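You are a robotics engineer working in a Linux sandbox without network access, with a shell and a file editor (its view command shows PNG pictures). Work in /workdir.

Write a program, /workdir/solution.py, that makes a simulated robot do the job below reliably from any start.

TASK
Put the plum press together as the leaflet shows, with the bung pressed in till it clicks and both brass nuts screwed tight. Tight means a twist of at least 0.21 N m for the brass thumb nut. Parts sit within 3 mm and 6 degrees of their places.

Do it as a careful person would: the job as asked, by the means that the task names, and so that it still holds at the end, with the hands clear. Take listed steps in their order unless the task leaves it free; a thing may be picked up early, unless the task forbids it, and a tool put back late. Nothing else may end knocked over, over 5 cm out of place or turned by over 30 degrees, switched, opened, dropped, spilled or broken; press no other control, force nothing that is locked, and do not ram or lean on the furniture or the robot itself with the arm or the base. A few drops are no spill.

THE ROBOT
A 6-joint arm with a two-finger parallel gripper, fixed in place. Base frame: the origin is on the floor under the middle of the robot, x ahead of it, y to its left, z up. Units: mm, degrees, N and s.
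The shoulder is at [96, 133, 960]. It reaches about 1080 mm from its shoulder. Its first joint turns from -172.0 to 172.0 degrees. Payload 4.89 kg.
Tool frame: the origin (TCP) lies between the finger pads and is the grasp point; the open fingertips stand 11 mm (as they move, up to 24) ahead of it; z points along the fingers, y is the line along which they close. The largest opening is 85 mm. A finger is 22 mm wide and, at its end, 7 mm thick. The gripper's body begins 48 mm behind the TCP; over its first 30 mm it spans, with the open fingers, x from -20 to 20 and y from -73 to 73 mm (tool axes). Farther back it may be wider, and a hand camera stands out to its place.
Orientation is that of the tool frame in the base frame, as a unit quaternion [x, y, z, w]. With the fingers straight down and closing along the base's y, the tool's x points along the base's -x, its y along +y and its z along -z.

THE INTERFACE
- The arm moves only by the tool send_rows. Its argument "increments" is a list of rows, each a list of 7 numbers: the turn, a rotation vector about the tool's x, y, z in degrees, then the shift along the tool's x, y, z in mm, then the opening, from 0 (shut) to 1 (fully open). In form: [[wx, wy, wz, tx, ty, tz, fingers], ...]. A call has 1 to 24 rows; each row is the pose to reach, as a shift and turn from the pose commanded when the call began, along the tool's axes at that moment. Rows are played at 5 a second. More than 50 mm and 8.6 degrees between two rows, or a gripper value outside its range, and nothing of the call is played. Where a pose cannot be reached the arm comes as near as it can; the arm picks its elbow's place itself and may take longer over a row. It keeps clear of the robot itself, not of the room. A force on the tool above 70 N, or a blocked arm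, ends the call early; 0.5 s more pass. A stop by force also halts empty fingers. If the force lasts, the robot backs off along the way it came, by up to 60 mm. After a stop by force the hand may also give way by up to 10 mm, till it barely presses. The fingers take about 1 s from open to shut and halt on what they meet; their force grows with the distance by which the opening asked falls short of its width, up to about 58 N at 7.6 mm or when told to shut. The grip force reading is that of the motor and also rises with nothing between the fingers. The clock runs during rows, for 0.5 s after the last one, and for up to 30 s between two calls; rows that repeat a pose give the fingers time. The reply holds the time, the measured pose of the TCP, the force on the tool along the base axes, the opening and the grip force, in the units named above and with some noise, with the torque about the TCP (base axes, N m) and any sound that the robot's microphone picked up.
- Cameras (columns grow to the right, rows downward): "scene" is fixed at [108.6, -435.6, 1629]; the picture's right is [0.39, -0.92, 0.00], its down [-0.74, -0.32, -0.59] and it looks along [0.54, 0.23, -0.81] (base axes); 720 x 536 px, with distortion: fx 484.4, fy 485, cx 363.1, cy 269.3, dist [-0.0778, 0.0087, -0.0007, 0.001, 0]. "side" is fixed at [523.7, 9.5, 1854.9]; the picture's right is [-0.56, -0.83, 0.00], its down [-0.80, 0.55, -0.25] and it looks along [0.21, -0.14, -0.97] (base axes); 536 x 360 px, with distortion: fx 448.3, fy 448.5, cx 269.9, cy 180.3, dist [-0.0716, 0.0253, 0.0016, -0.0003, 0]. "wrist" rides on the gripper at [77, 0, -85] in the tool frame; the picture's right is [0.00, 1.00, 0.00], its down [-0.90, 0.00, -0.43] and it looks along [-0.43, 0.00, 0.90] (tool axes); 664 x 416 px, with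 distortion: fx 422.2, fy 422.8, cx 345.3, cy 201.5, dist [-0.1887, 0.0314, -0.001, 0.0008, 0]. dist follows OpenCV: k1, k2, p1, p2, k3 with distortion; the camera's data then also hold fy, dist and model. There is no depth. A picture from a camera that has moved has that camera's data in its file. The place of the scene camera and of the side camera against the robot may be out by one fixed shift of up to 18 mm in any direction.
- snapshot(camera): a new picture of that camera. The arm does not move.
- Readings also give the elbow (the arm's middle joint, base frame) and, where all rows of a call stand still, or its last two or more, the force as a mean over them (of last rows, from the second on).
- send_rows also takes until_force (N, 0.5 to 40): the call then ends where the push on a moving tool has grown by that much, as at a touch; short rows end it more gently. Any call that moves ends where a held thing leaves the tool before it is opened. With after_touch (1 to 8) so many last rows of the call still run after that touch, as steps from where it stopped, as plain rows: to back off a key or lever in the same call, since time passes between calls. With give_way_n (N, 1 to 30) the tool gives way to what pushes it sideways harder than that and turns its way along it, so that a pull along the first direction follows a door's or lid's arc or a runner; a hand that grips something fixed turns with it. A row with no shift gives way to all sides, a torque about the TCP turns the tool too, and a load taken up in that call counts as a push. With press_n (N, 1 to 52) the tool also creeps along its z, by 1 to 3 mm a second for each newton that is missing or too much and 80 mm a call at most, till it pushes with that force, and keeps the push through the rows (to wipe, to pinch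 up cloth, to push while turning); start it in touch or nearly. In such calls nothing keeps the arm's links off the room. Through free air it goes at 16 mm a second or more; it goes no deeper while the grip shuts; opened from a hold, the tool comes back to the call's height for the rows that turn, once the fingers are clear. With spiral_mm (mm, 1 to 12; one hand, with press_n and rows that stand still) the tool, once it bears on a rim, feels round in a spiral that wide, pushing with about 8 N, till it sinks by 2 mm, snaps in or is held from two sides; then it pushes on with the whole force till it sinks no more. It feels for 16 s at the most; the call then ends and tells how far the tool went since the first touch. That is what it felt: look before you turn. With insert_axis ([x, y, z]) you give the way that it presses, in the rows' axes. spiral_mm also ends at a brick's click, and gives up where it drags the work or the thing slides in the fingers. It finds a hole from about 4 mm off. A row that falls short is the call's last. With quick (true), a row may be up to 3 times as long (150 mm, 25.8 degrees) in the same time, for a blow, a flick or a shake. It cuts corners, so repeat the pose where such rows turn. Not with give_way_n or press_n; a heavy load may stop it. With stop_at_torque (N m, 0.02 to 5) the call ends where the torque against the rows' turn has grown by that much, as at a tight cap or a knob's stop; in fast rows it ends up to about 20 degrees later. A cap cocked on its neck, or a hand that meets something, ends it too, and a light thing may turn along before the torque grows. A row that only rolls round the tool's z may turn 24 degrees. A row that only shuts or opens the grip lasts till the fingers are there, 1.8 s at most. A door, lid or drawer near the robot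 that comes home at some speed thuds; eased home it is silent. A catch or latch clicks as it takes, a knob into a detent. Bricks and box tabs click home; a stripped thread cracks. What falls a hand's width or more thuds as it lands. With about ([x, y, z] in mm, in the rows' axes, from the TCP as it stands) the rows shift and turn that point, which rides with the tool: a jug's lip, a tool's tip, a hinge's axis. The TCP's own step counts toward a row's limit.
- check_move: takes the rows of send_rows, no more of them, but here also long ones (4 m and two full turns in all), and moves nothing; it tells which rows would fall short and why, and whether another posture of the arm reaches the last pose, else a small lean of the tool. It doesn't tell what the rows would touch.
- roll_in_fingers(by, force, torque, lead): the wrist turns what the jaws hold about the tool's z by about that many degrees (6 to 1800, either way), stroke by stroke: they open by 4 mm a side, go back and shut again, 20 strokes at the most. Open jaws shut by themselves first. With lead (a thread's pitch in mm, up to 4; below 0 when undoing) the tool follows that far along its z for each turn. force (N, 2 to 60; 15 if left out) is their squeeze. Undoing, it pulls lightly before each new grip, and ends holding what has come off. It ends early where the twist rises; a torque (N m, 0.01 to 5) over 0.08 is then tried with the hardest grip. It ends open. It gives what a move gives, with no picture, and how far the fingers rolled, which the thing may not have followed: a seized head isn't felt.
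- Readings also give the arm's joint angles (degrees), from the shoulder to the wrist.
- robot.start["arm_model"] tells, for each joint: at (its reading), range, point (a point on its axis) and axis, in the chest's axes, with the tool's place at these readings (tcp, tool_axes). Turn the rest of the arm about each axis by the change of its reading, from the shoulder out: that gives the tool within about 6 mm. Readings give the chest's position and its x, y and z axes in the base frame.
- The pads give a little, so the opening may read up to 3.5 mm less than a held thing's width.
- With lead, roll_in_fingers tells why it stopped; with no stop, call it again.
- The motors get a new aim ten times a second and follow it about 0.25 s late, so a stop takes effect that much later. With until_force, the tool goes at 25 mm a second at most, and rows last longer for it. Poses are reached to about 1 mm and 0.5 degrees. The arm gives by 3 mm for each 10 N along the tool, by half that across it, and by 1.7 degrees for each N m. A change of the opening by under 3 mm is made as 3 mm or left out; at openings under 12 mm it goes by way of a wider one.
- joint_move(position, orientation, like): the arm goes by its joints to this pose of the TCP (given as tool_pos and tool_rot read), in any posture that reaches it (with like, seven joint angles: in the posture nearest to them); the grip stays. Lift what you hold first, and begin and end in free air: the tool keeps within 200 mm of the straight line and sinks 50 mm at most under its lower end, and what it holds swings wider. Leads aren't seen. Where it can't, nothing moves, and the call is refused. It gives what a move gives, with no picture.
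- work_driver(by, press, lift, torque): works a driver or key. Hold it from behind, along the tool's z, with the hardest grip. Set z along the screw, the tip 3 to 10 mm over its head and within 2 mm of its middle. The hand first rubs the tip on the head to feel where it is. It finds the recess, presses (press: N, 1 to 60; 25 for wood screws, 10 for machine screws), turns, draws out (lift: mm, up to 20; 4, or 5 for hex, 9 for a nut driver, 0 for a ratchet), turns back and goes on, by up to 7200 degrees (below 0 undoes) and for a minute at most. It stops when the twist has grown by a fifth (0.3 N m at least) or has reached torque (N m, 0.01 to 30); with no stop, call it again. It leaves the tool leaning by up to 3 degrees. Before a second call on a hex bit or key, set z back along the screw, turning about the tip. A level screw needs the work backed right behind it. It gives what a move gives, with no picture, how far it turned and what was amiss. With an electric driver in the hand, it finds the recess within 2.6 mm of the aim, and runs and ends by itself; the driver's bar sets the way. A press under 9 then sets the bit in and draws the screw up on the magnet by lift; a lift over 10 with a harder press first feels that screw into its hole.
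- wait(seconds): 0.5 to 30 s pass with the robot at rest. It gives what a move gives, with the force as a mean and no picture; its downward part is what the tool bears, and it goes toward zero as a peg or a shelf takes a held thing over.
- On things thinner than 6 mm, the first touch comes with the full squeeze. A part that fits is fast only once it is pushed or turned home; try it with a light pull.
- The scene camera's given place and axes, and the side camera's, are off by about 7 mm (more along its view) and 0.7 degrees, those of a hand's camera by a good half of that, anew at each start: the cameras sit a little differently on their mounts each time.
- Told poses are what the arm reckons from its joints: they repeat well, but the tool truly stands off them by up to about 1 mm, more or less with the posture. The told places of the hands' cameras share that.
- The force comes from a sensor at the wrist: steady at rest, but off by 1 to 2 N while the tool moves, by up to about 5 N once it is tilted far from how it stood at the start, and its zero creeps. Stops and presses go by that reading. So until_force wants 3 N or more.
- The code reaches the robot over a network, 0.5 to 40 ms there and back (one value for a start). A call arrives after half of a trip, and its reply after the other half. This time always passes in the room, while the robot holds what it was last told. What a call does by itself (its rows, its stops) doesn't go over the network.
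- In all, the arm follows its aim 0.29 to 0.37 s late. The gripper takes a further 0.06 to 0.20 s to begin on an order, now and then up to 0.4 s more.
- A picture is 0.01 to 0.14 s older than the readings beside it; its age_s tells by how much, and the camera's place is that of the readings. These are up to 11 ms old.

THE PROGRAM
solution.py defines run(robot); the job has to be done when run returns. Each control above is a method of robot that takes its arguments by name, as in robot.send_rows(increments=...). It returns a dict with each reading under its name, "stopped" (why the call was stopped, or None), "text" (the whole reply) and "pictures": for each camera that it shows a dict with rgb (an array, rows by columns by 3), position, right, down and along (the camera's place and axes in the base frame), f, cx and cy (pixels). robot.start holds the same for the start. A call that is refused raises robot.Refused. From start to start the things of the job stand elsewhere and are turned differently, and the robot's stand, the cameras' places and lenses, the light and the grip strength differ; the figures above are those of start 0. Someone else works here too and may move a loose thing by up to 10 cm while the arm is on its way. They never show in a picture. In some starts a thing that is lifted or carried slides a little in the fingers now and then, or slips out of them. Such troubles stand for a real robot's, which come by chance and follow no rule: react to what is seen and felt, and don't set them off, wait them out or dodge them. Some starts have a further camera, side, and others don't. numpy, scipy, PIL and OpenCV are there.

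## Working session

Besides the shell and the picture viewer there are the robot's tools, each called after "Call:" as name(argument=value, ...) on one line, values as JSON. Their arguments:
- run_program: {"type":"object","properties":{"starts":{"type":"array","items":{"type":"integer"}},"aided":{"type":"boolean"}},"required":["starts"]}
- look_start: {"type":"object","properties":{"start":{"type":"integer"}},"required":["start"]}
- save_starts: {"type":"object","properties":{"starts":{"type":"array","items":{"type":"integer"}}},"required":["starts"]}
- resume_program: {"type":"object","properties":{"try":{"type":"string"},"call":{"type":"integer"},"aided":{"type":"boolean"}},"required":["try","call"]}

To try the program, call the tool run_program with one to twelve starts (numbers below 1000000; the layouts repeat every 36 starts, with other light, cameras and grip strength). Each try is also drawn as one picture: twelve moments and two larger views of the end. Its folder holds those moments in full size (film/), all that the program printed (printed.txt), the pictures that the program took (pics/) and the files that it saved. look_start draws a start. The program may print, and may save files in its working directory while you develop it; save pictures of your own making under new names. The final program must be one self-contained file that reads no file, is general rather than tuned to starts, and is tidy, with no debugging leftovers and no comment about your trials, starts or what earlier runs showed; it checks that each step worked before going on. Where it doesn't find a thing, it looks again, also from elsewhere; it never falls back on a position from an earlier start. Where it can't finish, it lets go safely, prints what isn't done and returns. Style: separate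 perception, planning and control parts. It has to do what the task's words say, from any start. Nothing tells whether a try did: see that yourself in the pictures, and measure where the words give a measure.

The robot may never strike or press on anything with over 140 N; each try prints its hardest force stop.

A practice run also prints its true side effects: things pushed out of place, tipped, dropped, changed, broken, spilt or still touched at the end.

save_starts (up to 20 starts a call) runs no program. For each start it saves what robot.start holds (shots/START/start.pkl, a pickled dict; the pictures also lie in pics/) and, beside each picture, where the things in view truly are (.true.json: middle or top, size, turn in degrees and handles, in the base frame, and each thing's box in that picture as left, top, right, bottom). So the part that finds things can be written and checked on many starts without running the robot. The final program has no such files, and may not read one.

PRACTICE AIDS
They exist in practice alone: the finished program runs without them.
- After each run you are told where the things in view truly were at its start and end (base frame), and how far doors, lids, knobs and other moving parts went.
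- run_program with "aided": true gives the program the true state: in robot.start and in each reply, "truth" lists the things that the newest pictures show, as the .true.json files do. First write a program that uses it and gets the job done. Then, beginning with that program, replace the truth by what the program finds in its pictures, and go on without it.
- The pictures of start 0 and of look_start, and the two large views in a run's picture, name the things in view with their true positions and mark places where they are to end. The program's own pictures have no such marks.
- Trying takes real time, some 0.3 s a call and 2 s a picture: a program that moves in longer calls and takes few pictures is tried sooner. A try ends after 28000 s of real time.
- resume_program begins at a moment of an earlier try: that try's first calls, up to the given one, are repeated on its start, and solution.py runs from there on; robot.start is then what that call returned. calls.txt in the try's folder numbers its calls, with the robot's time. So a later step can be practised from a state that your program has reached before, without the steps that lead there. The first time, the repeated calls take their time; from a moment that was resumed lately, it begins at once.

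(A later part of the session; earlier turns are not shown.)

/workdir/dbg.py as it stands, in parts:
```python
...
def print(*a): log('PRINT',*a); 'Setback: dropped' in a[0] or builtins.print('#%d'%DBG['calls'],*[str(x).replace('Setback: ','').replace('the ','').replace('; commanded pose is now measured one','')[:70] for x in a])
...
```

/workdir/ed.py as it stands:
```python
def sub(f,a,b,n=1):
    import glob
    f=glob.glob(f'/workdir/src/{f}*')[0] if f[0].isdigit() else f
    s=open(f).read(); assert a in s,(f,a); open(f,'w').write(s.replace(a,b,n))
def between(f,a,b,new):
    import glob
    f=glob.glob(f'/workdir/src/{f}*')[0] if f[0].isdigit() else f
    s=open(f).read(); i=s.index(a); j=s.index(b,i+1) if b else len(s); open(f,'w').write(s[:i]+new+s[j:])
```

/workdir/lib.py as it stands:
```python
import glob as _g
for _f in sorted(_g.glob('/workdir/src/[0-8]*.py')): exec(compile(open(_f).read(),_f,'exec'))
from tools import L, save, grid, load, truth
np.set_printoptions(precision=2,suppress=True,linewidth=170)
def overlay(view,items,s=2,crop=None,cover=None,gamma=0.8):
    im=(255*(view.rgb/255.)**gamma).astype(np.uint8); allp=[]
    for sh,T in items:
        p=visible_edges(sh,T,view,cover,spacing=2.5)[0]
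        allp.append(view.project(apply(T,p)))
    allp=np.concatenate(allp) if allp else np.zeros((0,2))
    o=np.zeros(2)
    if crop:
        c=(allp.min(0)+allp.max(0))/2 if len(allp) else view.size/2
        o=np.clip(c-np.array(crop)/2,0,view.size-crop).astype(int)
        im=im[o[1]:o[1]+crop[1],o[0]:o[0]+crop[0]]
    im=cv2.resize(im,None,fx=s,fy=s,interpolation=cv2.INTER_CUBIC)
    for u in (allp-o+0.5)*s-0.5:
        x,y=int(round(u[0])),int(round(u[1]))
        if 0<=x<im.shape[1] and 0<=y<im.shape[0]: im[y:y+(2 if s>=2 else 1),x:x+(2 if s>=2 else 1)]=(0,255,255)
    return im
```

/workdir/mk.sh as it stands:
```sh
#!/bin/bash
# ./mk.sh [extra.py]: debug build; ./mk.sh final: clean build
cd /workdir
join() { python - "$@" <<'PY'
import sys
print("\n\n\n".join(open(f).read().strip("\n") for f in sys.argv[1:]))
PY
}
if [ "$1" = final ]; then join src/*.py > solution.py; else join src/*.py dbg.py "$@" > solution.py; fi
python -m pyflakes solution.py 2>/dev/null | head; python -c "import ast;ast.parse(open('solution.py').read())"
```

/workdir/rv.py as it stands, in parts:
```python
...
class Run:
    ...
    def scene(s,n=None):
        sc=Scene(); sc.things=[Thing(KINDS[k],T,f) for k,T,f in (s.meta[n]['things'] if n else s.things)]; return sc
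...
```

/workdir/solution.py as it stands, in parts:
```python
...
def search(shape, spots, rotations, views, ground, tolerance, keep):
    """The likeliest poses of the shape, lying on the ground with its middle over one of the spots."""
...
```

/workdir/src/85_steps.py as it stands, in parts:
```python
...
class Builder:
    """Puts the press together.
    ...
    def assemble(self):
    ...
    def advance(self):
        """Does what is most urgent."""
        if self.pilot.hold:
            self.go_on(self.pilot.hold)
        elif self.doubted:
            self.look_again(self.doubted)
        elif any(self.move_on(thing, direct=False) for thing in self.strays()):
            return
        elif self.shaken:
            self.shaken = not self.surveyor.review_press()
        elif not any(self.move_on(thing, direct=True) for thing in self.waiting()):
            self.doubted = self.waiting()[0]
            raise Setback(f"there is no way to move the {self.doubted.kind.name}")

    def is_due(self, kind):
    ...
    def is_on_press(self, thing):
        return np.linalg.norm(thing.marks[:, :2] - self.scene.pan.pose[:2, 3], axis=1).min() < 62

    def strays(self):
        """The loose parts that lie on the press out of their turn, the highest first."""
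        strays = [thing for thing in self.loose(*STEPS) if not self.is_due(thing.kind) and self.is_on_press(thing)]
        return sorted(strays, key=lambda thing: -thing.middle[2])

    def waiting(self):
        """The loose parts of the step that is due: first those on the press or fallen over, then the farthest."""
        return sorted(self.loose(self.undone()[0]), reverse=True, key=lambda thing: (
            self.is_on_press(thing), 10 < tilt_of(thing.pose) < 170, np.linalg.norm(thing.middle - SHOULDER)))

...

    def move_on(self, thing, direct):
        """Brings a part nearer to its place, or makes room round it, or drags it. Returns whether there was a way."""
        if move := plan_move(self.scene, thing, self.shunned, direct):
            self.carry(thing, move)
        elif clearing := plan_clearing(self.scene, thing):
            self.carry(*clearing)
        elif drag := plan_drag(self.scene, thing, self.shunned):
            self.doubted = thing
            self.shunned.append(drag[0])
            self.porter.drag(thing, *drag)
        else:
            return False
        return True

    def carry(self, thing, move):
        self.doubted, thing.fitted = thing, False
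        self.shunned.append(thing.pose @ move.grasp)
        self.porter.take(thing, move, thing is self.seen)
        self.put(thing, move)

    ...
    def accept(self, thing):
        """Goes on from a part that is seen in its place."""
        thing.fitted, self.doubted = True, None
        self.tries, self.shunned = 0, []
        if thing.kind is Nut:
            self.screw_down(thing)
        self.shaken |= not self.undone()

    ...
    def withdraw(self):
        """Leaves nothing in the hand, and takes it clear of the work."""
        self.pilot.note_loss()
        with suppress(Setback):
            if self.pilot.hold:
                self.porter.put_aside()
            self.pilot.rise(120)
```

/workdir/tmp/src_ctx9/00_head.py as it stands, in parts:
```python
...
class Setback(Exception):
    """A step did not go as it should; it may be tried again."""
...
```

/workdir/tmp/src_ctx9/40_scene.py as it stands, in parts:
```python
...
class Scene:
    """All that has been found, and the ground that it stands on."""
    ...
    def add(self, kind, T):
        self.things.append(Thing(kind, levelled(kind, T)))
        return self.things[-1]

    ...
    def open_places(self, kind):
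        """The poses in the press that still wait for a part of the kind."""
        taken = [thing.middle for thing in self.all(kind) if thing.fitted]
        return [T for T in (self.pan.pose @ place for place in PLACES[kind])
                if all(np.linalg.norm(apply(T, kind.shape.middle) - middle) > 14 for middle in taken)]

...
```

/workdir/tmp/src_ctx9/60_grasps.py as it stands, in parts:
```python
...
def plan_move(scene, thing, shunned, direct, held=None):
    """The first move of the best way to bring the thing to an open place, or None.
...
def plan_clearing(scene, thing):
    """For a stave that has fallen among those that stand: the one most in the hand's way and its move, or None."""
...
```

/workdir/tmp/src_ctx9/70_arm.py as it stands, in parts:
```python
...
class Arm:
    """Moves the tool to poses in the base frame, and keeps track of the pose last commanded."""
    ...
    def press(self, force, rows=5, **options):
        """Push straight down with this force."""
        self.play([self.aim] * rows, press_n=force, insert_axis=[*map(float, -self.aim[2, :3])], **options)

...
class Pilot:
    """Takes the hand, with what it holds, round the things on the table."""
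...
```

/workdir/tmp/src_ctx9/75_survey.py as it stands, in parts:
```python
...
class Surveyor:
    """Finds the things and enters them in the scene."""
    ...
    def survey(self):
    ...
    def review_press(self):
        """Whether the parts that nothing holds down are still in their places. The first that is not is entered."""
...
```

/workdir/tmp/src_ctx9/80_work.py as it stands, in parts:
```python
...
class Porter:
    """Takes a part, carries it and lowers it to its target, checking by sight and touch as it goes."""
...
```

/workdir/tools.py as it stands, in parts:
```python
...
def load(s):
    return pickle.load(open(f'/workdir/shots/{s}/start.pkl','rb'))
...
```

```bash
cd /workdir; cp -r src tmp/src_v2; python - <<'E'
from ed import *
sub('85','''        elif any(self.move_on(thing, direct=False) for thing in self.strays()):
            return
        elif self.shaken:
            self.shaken = not self.surveyor.review_press()
        elif not any(self.move_on(thing, direct=True) for thing in self.waiting()):
            self.doubted = self.waiting()[0]
            raise Setback(f"there is no way to move the {self.doubted.kind.name}")
''','''        elif any(self.move_on(thing, direct=False) or self.make_way(thing) for thing in self.strays()):
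            return
        elif self.shaken:
            self.shaken = not self.surveyor.review_press()
        else:
            self.work_on(self.waiting())
''')
sub('85','''    def move_on(self, thing, direct):
        """Brings a part nearer to its place, or makes room round it, or drags it. Returns whether there was a way."""
        if move := plan_move(self.scene, thing, self.shunned, direct):
            self.carry(thing, move)
        elif clearing := plan_clearing(self.scene, thing):
''','''    def work_on(self, waiting):
        """Moves the first part that can be taken. One that is hemmed in is left till last, unless it is on the press."""
        for thing in waiting:
            if self.move_on(thing, direct=True) or self.is_on_press(thing) and self.make_way(thing):
                return
        if not any(map(self.make_way, waiting)):
            self.doubted = waiting[0]
            raise Setback(f"there is no way to move the {self.doubted.kind.name}")

    def move_on(self, thing, direct):
        """Brings a part nearer to its place. Returns whether there was a way."""
        if move := plan_move(self.scene, thing, self.shunned, direct):
            self.carry(thing, move)
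        return move is not None

    def make_way(self, thing):
        """Makes room round a part that cannot be taken, or drags it into the open. Returns whether there was a way."""
        if clearing := plan_clearing(self.scene, thing):
''')
sub('85','''        thing.fitted, self.doubted = True, None
        self.tries''','''        thing.fitted, self.doubted, self.seen = True, None, None
        self.tries''')
E
awk 'length>120' src/*.py
cat > tmp/res2.py <<'E'
RATE=0
def _run(robot):
    surveyor = Surveyor(Pilot(Arm(robot), Scene())); builder = Builder(Porter(surveyor))
    old = surveyor.find_anywhere
    def fa(kind, last=None):
        if kind is Bung:
            t = surveyor.scene.add(Bung, surveyor.scene.open_places(Bung)[0]); t.fitted=True; return t
        return old(kind,last)
    surveyor.find_anywhere = fa
    try:
        surveyor.survey(); builder.assemble()
    except (Setback,DeadEnd) as e: print('Stopped: %s'%e)
    builder.withdraw()
E
grep -n "LOOSE_PARTS =\|BOARD_LOADS =" -A3 src/20_models.py; ./mk.sh tmp/res2.py
```

```text
        """Moves the first part that can be taken. One that is hemmed in is left till last, unless it is on the press."""
116:BOARD_LOADS = {Rack: [(Stave, T) for T in RACK_SLOTS], Tray: [(Yoke, TRAY_YOKE)]}
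117-HOLDERS = {Bung: [(Tray, TRAY_HOLE)], Stave: [(Rack, T) for T in RACK_SLOTS], Yoke: [(Tray, TRAY_YOKE)]}
118:LOOSE_PARTS = {Rack: [Hoop, Piston], Tray: [Handle, Nut, Nut, Bung]}
119-
120-
121-def likenesses(kind):
```

```bash
cd /workdir; python - <<'E'
from ed import *
sub('85','''"""Moves the first part that can be taken. One that is hemmed in is left till last, unless it is on the press."""''','''"""Moves the first part that can be taken. One that is hemmed in waits, unless it lies on the press."""''')
E
awk 'length>120' src/*.py; ./mk.sh tmp/res2.py
```

```text
(no output)
```

Call:
resume_program(try="035_start679064", call=115, aided=true)

```text
start 679064: the program ran to its end; ended at 295 s after 0 calls; force stops 0; side effects: none; picture: runs/038_start679064/film.png
truly, at the start (base frame, mm): plum press pan middle [675.0, -303.0, 823.0], turned -146.0 degrees; press stave middle [811.0, -100.0, 786.0], turned -135.0 degrees; press stave middle [772.0, -139.0, 786.0], turned -135.0 degrees; press stave middle [846.0, -135.0, 786.0], turned -135.0 degrees; press stave middle [808.0, -174.0, 786.0], turned -135.0 degrees; press stave middle [882.0, -170.0, 786.0], turned -135.0 degrees; press stave middle [843.0, -209.0, 786.0], turned -135.0 degrees; press stave middle [918.0, -205.0, 786.0], turned -135.0 degrees; press stave middle [879.0, -245.0, 786.0], turned -135.0 degrees; press stave middle [953.0, -240.0, 786.0], turned -135.0 degrees; press stave middle [915.0, -280.0, 786.0], turned -135.0 degrees; press hoop middle [1046.0, -95.0, 764.0], turned 177.0 degrees; press piston middle [898.0, -3.0, 797.0], turned -162.0 degrees; press yoke middle [544.0, -573.0, 812.0], turned -135.0 degrees; press handle middle [535.0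, -455.0, 764.0], turned -131.0 degrees; brass thumb nut middle [441.0, -505.0, 764.0], turned -160.0 degrees
truly, at the end (base frame, mm): plum press pan middle [675.0, -303.0, 823.0], turned -146.0 degrees; press stave middle [811.0, -100.0, 786.0], turned -135.0 degrees; press stave middle [772.0, -139.0, 786.0], turned -135.0 degrees; press stave middle [846.0, -135.0, 786.0], turned -135.0 degrees; press stave middle [808.0, -174.0, 786.0], turned -135.0 degrees; press stave middle [882.0, -170.0, 786.0], turned -135.0 degrees; press stave middle [843.0, -209.0, 786.0], turned -135.0 degrees; press stave middle [918.0, -205.0, 786.0], turned -135.0 degrees; press stave middle [879.0, -245.0, 786.0], turned -135.0 degrees; press stave middle [979.0, -281.0, 756.0], turned -138.0 degrees; press stave middle [915.0, -280.0, 786.0], turned -135.0 degrees; press hoop middle [1046.0, -95.0, 764.0], turned 177.0 degrees; press piston middle [898.0, -3.0, 797.0], turned -162.0 degrees; press yoke middle [544.0, -573.0, 812.0], turned -135.0 degrees; press handle middle [535.0, -455.0, 764.0], turned -131.0 degrees; brass thumb nut middle [441.0, -505.0, 764.0], turned -160.0 degrees
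                       ~~~~~~~~~~~~~^^
  File "solution.py", line 1832, in find_pan
    for view in self.pilot.look_from([overview(target)]):
                ~~~~~~~~~~~~~~~~~~~~^^^^^^^^^^^^^^^^^^^^
  File "solution.py", line 1778, in look_from
    self.travel(T, MAX_OPENING)
    ~~~~~~~~~~~^^^^^^^^^^^^^^^^
  File "solution.py", line 2495, in _travel
    if 'rng' not in DBG: DBG['rng']=np.random.default_rng(int(s.arm.robot.start['pictures']['scene']['rgb'].sum())%100000+SALT)
                                                              ~~~~~~~~~~~~~~~~~~~~~~~~~~~~~^^^^^^^^^
KeyError: 'scene'

END  295.3 #0 CPU 1 MB85 fitted 0
```

```bash
cd /workdir; sed -i 's/^def _run(robot):/def _run(robot):\n    DBG["rng"]=np.random.default_rng(1)/' tmp/res2.py; head -5 tmp/res2.py; ./mk.sh tmp/res2.py
```

```text
RATE=0
def _run(robot):
    DBG["rng"]=np.random.default_rng(1)
    surveyor = Surveyor(Pilot(Arm(robot), Scene())); builder = Builder(Porter(surveyor))
    old = surveyor.find_anywhere
```

Call:
resume_program(try="035_start679064", call=115, aided=true)

```text
start 679064: the program ran to its end; ended at 1789 s after 687 calls; force stops 0; side effects: none; picture: runs/039_start679064/film.png
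truly, at the start (base frame, mm): plum press pan middle [675.0, -303.0, 823.0], turned -146.0 degrees; press stave middle [811.0, -100.0, 786.0], turned -135.0 degrees; press stave middle [772.0, -139.0, 786.0], turned -135.0 degrees; press stave middle [846.0, -135.0, 786.0], turned -135.0 degrees; press stave middle [808.0, -174.0, 786.0], turned -135.0 degrees; press stave middle [882.0, -170.0, 786.0], turned -135.0 degrees; press stave middle [843.0, -209.0, 786.0], turned -135.0 degrees; press stave middle [918.0, -205.0, 786.0], turned -135.0 degrees; press stave middle [879.0, -245.0, 786.0], turned -135.0 degrees; press stave middle [953.0, -240.0, 786.0], turned -135.0 degrees; press stave middle [915.0, -280.0, 786.0], turned -135.0 degrees; press hoop middle [1046.0, -95.0, 764.0], turned 177.0 degrees; press piston middle [898.0, -3.0, 797.0], turned -162.0 degrees; press yoke middle [544.0, -573.0, 812.0], turned -135.0 degrees; press handle middle [535.0, -455.0, 764.0], turned -131.0 degrees; brass thumb nut middle [441.0, -505.0, 764.0], turned -160.0 degrees
truly, at the end (base frame, mm): plum press pan middle [675.0, -303.0, 823.0], turned -146.0 degrees; press stave middle [730.0, -305.0, 800.0], turned 106.0 degrees; press stave middle [714.0, -280.0, 800.0], turned 142.0 degrees; press stave middle [729.0, -334.0, 800.0], turned 70.0 degrees; press stave middle [687.0, -271.0, 800.0], turned 177.0 degrees; press stave middle [710.0, -357.0, 800.0], turned -146.0 degrees; press stave middle [659.0, -279.0, 800.0], turned -147.0 degrees; press stave middle [656.0, -355.0, 800.0], turned 141.0 degrees; press stave middle [641.0, -302.0, 800.0], turned 71.0 degrees; press stave middle [683.0, -365.0, 800.0], turned 177.0 degrees; press stave middle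 [640.0, -331.0, 800.0], turned 106.0 degrees; press hoop middle [685.0, -318.0, 837.0], turned 108.0 degrees; press piston middle [685.0, -318.0, 799.0], turned 172.0 degrees; press yoke middle [685.0, -317.0, 903.0], turned -146.0 degrees; press handle middle [685.0, -317.0, 947.0], turned -146.0 degrees; brass thumb nut middle [759.0, -268.0, 899.0], turned -134.0 degrees
#102 fingers missed stave.
#152 arm was stopped: stopped in row 18: held thing left tool.
#179 stave has slid in fingers, or pan has moved.
#212 stave does not go down to its place.
#245 stave does not go down to its place.
#278 stave does not go down to its place.
#311 stave does not go down to its place.
END 1788.5 #687 CPU 427 MB345 fitted 17
```

```bash
cd /workdir; cat lg.sh; grep -n "PLAN\|DRAG\|PRINT\|CONFIRM" runs/039_start679064/log.txt | sed -n 1,75p | cut -d: -f2- | cut -c1-150
```

```text
#!/bin/bash
# lg.sh run start from to : log lines between call numbers
awk -v a=$3 -v b=$4 '{n=substr($2,2)+0; if(n>=a&&n<=b)print}' runs/$(printf %03d $1)_start$2/log.txt | sed 's/; the commanded pose.*//; s/ MB[0-9]*//; s/  */ /g' | cut -c1-${5:-150}
 385.7 #36 CONFIRM hoop True d1 ([1046.0, -95.0, 764.0], 0) 
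 404.9 #42 CONFIRM piston True d1 ([898.0, -3.0, 797.0], 0) 
 437.3 #48 CONFIRM handle True d1 ([535.0, -455.0, 764.0], 0) 
 450.8 #54 CONFIRM nut True d107 ([441.0, -505.0, 764.0], 0) PHANTOM
 462.4 #60 CONFIRM nut True d1 ([441.0, -505.0, 764.0], 0) 
 484.5 #66 CONFIRM bung False d999 None 
 533.8 #80 CONFIRM stave False d263 ([979.0, -281.0, 756.0], 108) 
 612.3 #94 CONFIRM stave True d4 ([979.0, -281.0, 756.0], 108) 
 612.3 #94 PLAN stave [ 979. -281.  760.] t108 final [ 640. -302.  801.] w22 lean 27/54 acc 0.8/0.0 1s MB345
 629.8 #102 PRINT Setback: the fingers missed the stave.
 639.9 #110 CONFIRM stave True d1 ([981.0, -285.0, 755.0], 105) 
 639.9 #110 PLAN stave none 1s
 639.9 #110 PLAN stave [ 915. -279.  786.] t0 final [ 639. -331.  801.] w8 lean 12/12 acc 0.0/0.0 1s MB345
 675.1 #127 PLAN stave [ 981. -285.  755.] t106 final [ 682. -364.  801.] w22 lean 15/60 acc 0.0/0.0 1s MB345
 700.9 #144 PLAN stave [ 917. -205.  787.] t0 final [ 655. -355.  801.] w8 lean 6/6 acc 0.0/0.0 1s MB345
 718.5 #152 PRINT Setback: the arm was stopped: stopped in row 18: the held thing left the tool; the commanded pose is now the measured one.
 728.1 #159 CONFIRM stave True d1 ([678.0, -289.0, 774.0], 74) 
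 765.7 #165 PLAN stave [ 677. -289.  775.] t106 rest [ 914. -279.  786.] w22 lean 38/36 acc 0.0/0.0 1s MB345
 789.5 #179 PRINT Setback: the stave has slid in the fingers, or the pan has moved.
 789.5 #179 PLAN stave [ 915. -280.  808.] t179 rest [ 914. -279.  786.] w22 lean 33/33 acc 0.0/0.0 1s MB345
 870.8 #212 PRINT Setback: the stave does not go down to its place.
 870.8 #212 PLAN stave [ 914. -280.  809.] t180 rest [ 914. -279.  786.] w22 lean 34/34 acc 0.0/0.0 1s MB345
 952.4 #245 PRINT Setback: the stave does not go down to its place.
 952.4 #245 PLAN stave [ 914. -280.  808.] t179 rest [ 914. -279.  786.] w22 lean 35/36 acc 0.0/0.0 1s MB345
1033.9 #278 PRINT Setback: the stave does not go down to its place.
1033.9 #278 PLAN stave [ 914. -279.  808.] t180 rest [ 914. -279.  786.] w22 lean 37/37 acc 0.0/0.0 1s MB345
1115.4 #311 PRINT Setback: the stave does not go down to its place.
1130.7 #322 CONFIRM stave True d0 ([951.0, -196.0, 799.0], 3) 
1162.9 #328 PLAN stave [ 951. -196.  799.] t3 final [ 655. -355.  801.] w8 lean 12/12 acc 0.0/0.0 1s MB345
1192.1 #346 PLAN stave [ 879. -244.  787.] t0 final [ 640. -302.  801.] w8 lean 0/0 acc 0.0/0.0 1s MB345
1227.5 #369 PLAN stave [ 882. -170.  787.] t0 final [ 711. -356.  801.] w8 lean 0/0 acc 0.0/0.0 1s MB345
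1267.0 #394 PLAN stave [ 843. -209.  787.] t0 final [ 658. -279.  801.] w8 lean 6/6 acc 0.0/0.0 1s MB345
1299.5 #412 PLAN stave [ 846. -135.  787.] t0 final [ 729. -334.  801.] w8 lean 0/0 acc 0.0/0.0 1s MB345
1327.9 #429 PLAN stave [ 807. -174.  787.] t1 final [ 686. -271.  801.] w8 lean 6/6 acc 0.0/0.0 1s MB345
1357.0 #446 PLAN stave [ 810. -100.  787.] t1 final [ 730. -305.  801.] w8 lean 6/6 acc 0.0/0.0 1s MB345
1384.5 #462 PLAN stave [ 772. -139.  787.] t0 final [ 713. -281.  801.] w8 lean 6/6 acc 0.0/0.0 1s MB345
1413.5 #479 PLAN hoop [1045.  -95.  765.] t0 final [ 684. -318.  838.] w17 lean 18/18 acc 0.1/0.0 2s MB345
1442.4 #496 PLAN piston [897.  -3. 797.] t0 final [ 684. -318.  800.] w22 lean 0/0 acc 0.0/0.0 1s MB345
1472.1 #513 PLAN yoke [ 544. -572.  812.] t0 final [ 685. -317.  903.] w8 lean 0/0 acc 0.0/0.0 0s MB345
1498.0 #530 PLAN nut [ 441. -504.  764.] t0 final [ 759. -267.  907.] w28 lean 0/0 acc 0.0/0.0 2s MB345
1622.2 #594 PLAN nut [ 429. -400.  748.] t0 final [ 610. -368.  907.] w28 lean 0/0 acc 0.0/0.0 2s MB345
1748.5 #662 PLAN handle [ 534. -455.  764.] t0 final [ 685. -317.  947.] w24 lean 0/0 acc 0.0/0.0 2s MB345
```

```bash
cd /workdir; ./lg.sh 39 679064 165 216 140; head -12 rv.py
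```

```text
 765.7 #165 pan v 161,163,165 0.48 n2357 [0.1 0.5] -0.1
 765.7 #165 PLAN stave [ 677. -289. 775.] t106 rest [ 914. -279. 786.] w22 lean 38/36 acc 0.0/0.0 1s
 771.7 #168 check stave v 168 0.74 n153 [ 0.7 0.8 0.1 -0.1 0. 0.4]
 776.8 #171 grip w 22.0 F [ 0.9 -1.7 -0.6]
 785.8 #175 held stave v 175 0.83 n130 [-0.2 -0.3 3.2 -0.2 -2.8 0.3] w22.0
 788.3 #178 held stave v 178 0.84 n81 [-0.5 0. 0.6 -0. -0.4 -0.1] w22.0
 789.5 #179 PRINT Setback: the stave has slid in the fingers, or the pan has moved.
 789.5 #179 PLAN stave [ 915. -280. 808.] t179 rest [ 914. -279. 786.] w22 lean 33/33 acc 0.0/0.0 1s
 791.3 #181 held stave v 181 0.82 n132 [-0.3 -0.1 0.2 -0.2 0.9 -0. ] w22.0
 793.8 #184 held stave v 184 0.84 n82 [-0.3 0.1 0.3 -0. 0. -0.2] w22.0
 796.7 #186 touch [ 0.8 0.5 13.1] F [ 1.2 -0.4 1.4]
 798.1 #187 touch [-0.1 0.6 15.5] F [0.5 0.1 1.5]
 798.1 #188 ! None ['the tool went since the first touch: [-0.6, 1.2, -0.1]']
 815.4 #188 press 10 {'rows': 3, 'spiral_mm': 2} [ 905.2 -269. 846.9] F [ 1.6 -2.6 7.9] w 22.0
 819.8 #194 held stave v 194 0.85 n82 [-0.2 0. -0. -0. 0.4 -0.2] w22.0
 822.6 #196 touch [-0.3 -0.6 12.9] F [ 1.9 -0.2 1.3]
 824.0 #197 touch [-0.4 -0.9 15.9] F [1. 0.4 2.1]
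 824.0 #198 ! None ['the tool went since the first touch: [1.0, 0.0, 0.0]']
 841.2 #198 press 10 {'rows': 3, 'spiral_mm': 2} [ 906.1 -270.6 846.5] F [-1.1 -0.3 8.5] w 22.0
 845.6 #204 held stave v 204 0.85 n84 [-0.2 -0. 0. -0. 0.4 -0.1] w22.0
 848.6 #206 touch [ 0.2 0.1 13.3] F [ 0.9 -0.3 1.6]
 850.0 #207 touch [-0.3 0.5 16.2] F [0.7 0.2 2. ]
 850.0 #208 ! None ['the tool went since the first touch: [0.0, 1.0, 0.0]']
 867.2 #208 press 10 {'rows': 3, 'spiral_mm': 2} [ 906. -269.4 846.5] F [ 0.8 -2.4 8.1] w 22.0
 870.8 #212 PRINT Setback: the stave does not go down to its place.
 870.8 #212 PLAN stave [ 914. -280. 809.] t180 rest [ 914. -279. 786.] w22 lean 34/34 acc 0.0/0.0 1s
 872.8 #214 held stave v 214 0.84 n126 [-0.2 -0. 0. -0. 0.8 -0. ] w22.0
"""run viewer: python rv.py RUN START calls... [-s scale] [-c w,h]"""
import sys; sys.path.insert(0,'/workdir')
from lib import *
import pickle,json,time
KINDS={k.name:k for k in (Pan,Rack,Tray,Leaflet,Bung,Stave,Hoop,Piston,Yoke,Handle,Nut)}
def desc(f): return '(%.2f n%d %s y%.0f t%.0f)'%(f.score,f.count,' '.join('%.1f'%x for x in f.pose[:3,3]),yaw_of(f.pose),tilt_of(f.pose))
class Run:
    def __init__(s,run,start):
        s.d=f'/workdir/runs/{run:03d}_start{start}'; m=pickle.load(open(s.d+'/meta.pkl','rb')); s.meta={x['call']:x for x in m['meta']}; s.things=m['things']; s.mount=m['meta'][-1]['mount']
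        import glob; fs=sorted(glob.glob(s.d+'/pics/*_wrist.png'),key=lambda f:int(f.split('/')[-1].split('_')[0]))[1:]; s.files=dict(zip(s.meta,fs[-len(s.meta):] if len(fs)>len(s.meta) else fs))
        s.tone=0.0; ks=[k for k,m in s.meta.items() if sum(t[0] in('rack','tray','pan') for t in m['things'])==3]
        s.tone=m.get('tone',None) if m.get('tone',None) is not None else s.scene(ks[0]).table_tone([s.view(k) for k in list(s.meta)[:5]])
```

```bash
cd /workdir; export OMP_NUM_THREADS=1 OPENBLAS_NUM_THREADS=1; python - <<'E'
import pickle,numpy as np
m=pickle.load(open('runs/039_start679064/meta.pkl','rb'))['meta']
for x in m:
    if x['call'] in (175,178,184,194,204,214,227,237):
        T=x['tool']@x['hold'][1]
        mid=T@np.array([0,0,43,1.])
        tr=[t for t in x['truth'] if 'stave' in t['name']]
        t=min(tr,key=lambda t:np.linalg.norm(np.array(t['centre'])-mid[:3]))
        print(x['call'],np.round(mid[:3],1),np.round(T[:3,2],3),'yaw %.1f'%np.degrees(np.arctan2(T[1,0],T[0,0])),{k:t[k] for k in t if k not in('name','box')})
E
sed -n 1,60p src/20_models.py | grep -n -i "stave\|rack" ; grep -n "^Stave\|^Rack" src/20_models.py; python rv.py 39 679064 184 194 2>&1 | tail -2
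```

```text
175 [ 914.5 -278.8  825.8] [ 0.004  0.001 -1.   ] yaw -134.3 {'centre': [916.0, -280.0, 826.0], 'size': [22.0, 8.0, 85.0], 'yaw': 45.0, 'tilt': 0, 'foot_top_z': [783.0, 868.0]}
178 [ 914.5 -279.5  807.4] [ 0.001 -0.003 -1.   ] yaw -134.5 {'centre': [913.0, -278.0, 810.0], 'size': [22.0, 8.0, 85.0], 'yaw': 45.0, 'tilt': 3, 'foot_top_z': [767.0, 852.0]}
184 [ 914.3 -278.6  807.6] [-0.003  0.004 -1.   ] yaw -134.2 {'centre': [913.0, -277.0, 810.0], 'size': [22.0, 8.0, 85.0], 'yaw': 45.0, 'tilt': 3, 'foot_top_z': [767.0, 853.0]}
194 [ 913.7 -279.5  807.9] [-0.002  0.003 -1.   ] yaw -134.4 {'centre': [912.0, -277.0, 811.0], 'size': [22.0, 8.0, 85.0], 'yaw': 45.0, 'tilt': 3, 'foot_top_z': [768.0, 853.0]}
204 [ 914.6 -280.1  808.4] [ 0.     0.002 -1.   ] yaw -134.5 {'centre': [912.0, -278.0, 811.0], 'size': [22.0, 8.0, 85.0], 'yaw': 45.0, 'tilt': 3, 'foot_top_z': [768.0, 853.0]}
214 [ 913.8 -278.8  825.7] [-0.002  0.    -1.   ] yaw -134.5 {'centre': [912.0, -277.0, 828.0], 'size': [22.0, 8.0, 85.0], 'yaw': 45.0, 'tilt': 3, 'foot_top_z': [785.0, 871.0]}
227 [ 914.5 -279.3  807.3] [-0.     0.001 -1.   ] yaw -134.4 {'centre': [912.0, -277.0, 810.0], 'size': [22.0, 8.0, 85.0], 'yaw': 45.0, 'tilt': 3, 'foot_top_z': [767.0, 853.0]}
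237 [ 913.7 -279.7  807.6] [-0.005  0.001 -1.   ] yaw -134.5 {'centre': [911.0, -277.0, 810.0], 'size': [22.0, 8.0, 85.0], 'yaw': 45.0, 'tilt': 3, 'foot_top_z': [767.0, 853.0]}
8:STAVE_LENGTH = 85.0
9:STAVE_FLIP = shift(z=STAVE_LENGTH) @ turn(EX, 180)
16:    """Where the foot of stave k stands in the pan's frame."""
32:def make_stave():
34:    return loft([(0 * section, 0), (section * [0.93, 0.8], 0), (section, 0.8), (section, STAVE_LENGTH - 0.8),
35:                 (section * [0.93, 0.8], STAVE_LENGTH), (0 * section, STAVE_LENGTH)])
56:PAN, STAVE, YOKE, HANDLE, NUT = make_pan(), make_stave(), make_yoke(), make_handle(), make_nut()
96:Rack = Kind("rack", RACK, "walnut", 90, 0.22)
100:Stave = Kind("stave", STAVE, "beech", 180, 0.28,
```

View /workdir/tmp/a.png

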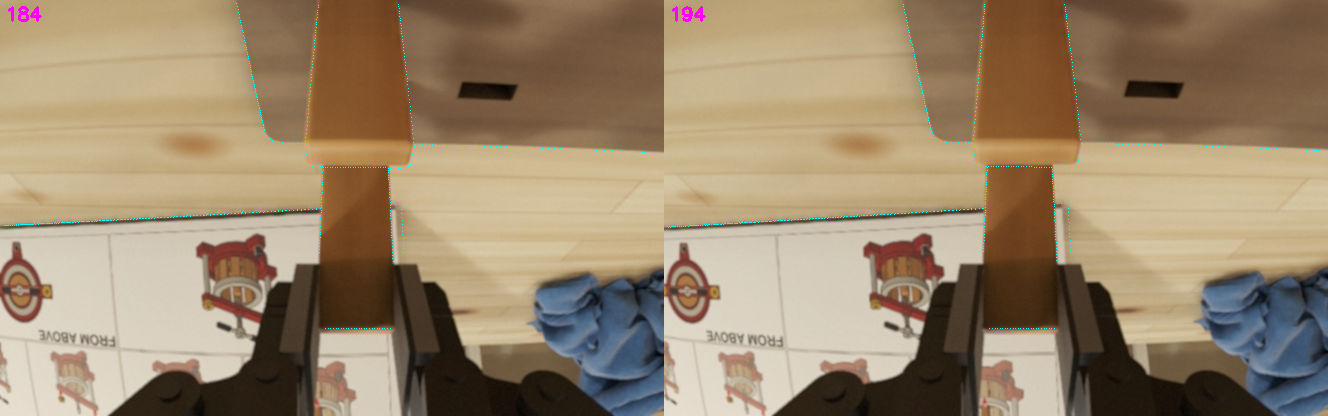

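```bash
cd /workdir; grep -h tighten runs/039_start679064/log.txt runs/034_*/log.txt | python -c "
import sys,re
v=[]
for l in sys.stdin:
    if 'True' in l:
        z=float(re.search(r'zero (\S+)',l).group(1)); q=[float(x) for x in re.findall(r'-?\d+\.\d+',l.split('Q')[1])]; v.append(round(q[-1]-z,2))
print(len(v),sorted(v))"; ./mk.sh final; awk 'length>120' solution.py; diff tmp/final_v2.py solution.py; cp solution.py tmp/final_v3.py
```

```text
22 [0.47, 0.47, 0.48, 0.48, 0.48, 0.52, 0.52, 0.53, 0.53, 0.54, 0.54, 0.54, 0.54, 0.56, 0.61, 0.62, 0.63, 0.64, 0.65, 0.66, 0.67, 0.78]
2202c2202
<         elif any(self.move_on(thing, direct=False) for thing in self.strays()):
---
>         elif any(self.move_on(thing, direct=False) or self.make_way(thing) for thing in self.strays()):
2206,2208c2206,2207
<         elif not any(self.move_on(thing, direct=True) for thing in self.waiting()):
<             self.doubted = self.waiting()[0]
<             raise Setback(f"there is no way to move the {self.doubted.kind.name}")
---
>         else:
>             self.work_on(self.waiting())
2236a2236,2244
>     def work_on(self, waiting):
>         """Moves the first part that can be taken. One that is hemmed in waits, unless it lies on the press."""
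>         for thing in waiting:
>             if self.move_on(thing, direct=True) or self.is_on_press(thing) and self.make_way(thing):
>                 return
>         if not any(map(self.make_way, waiting)):
>             self.doubted = waiting[0]
>             raise Setback(f"there is no way to move the {self.doubted.kind.name}")
> 
2238c2246
<         """Brings a part nearer to its place, or makes room round it, or drags it. Returns whether there was a way."""
---
>         """Brings a part nearer to its place. Returns whether there was a way."""
2241c2249,2253
<         elif clearing := plan_clearing(self.scene, thing):
---
>         return move is not None
> 
>     def make_way(self, thing):
>         """Makes room round a part that cannot be taken, or drags it into the open. Returns whether there was a way."""
>         if clearing := plan_clearing(self.scene, thing):
2277c2289
<         thing.fitted, self.doubted = True, None
---
>         thing.fitted, self.doubted, self.seen = True, None, None
```

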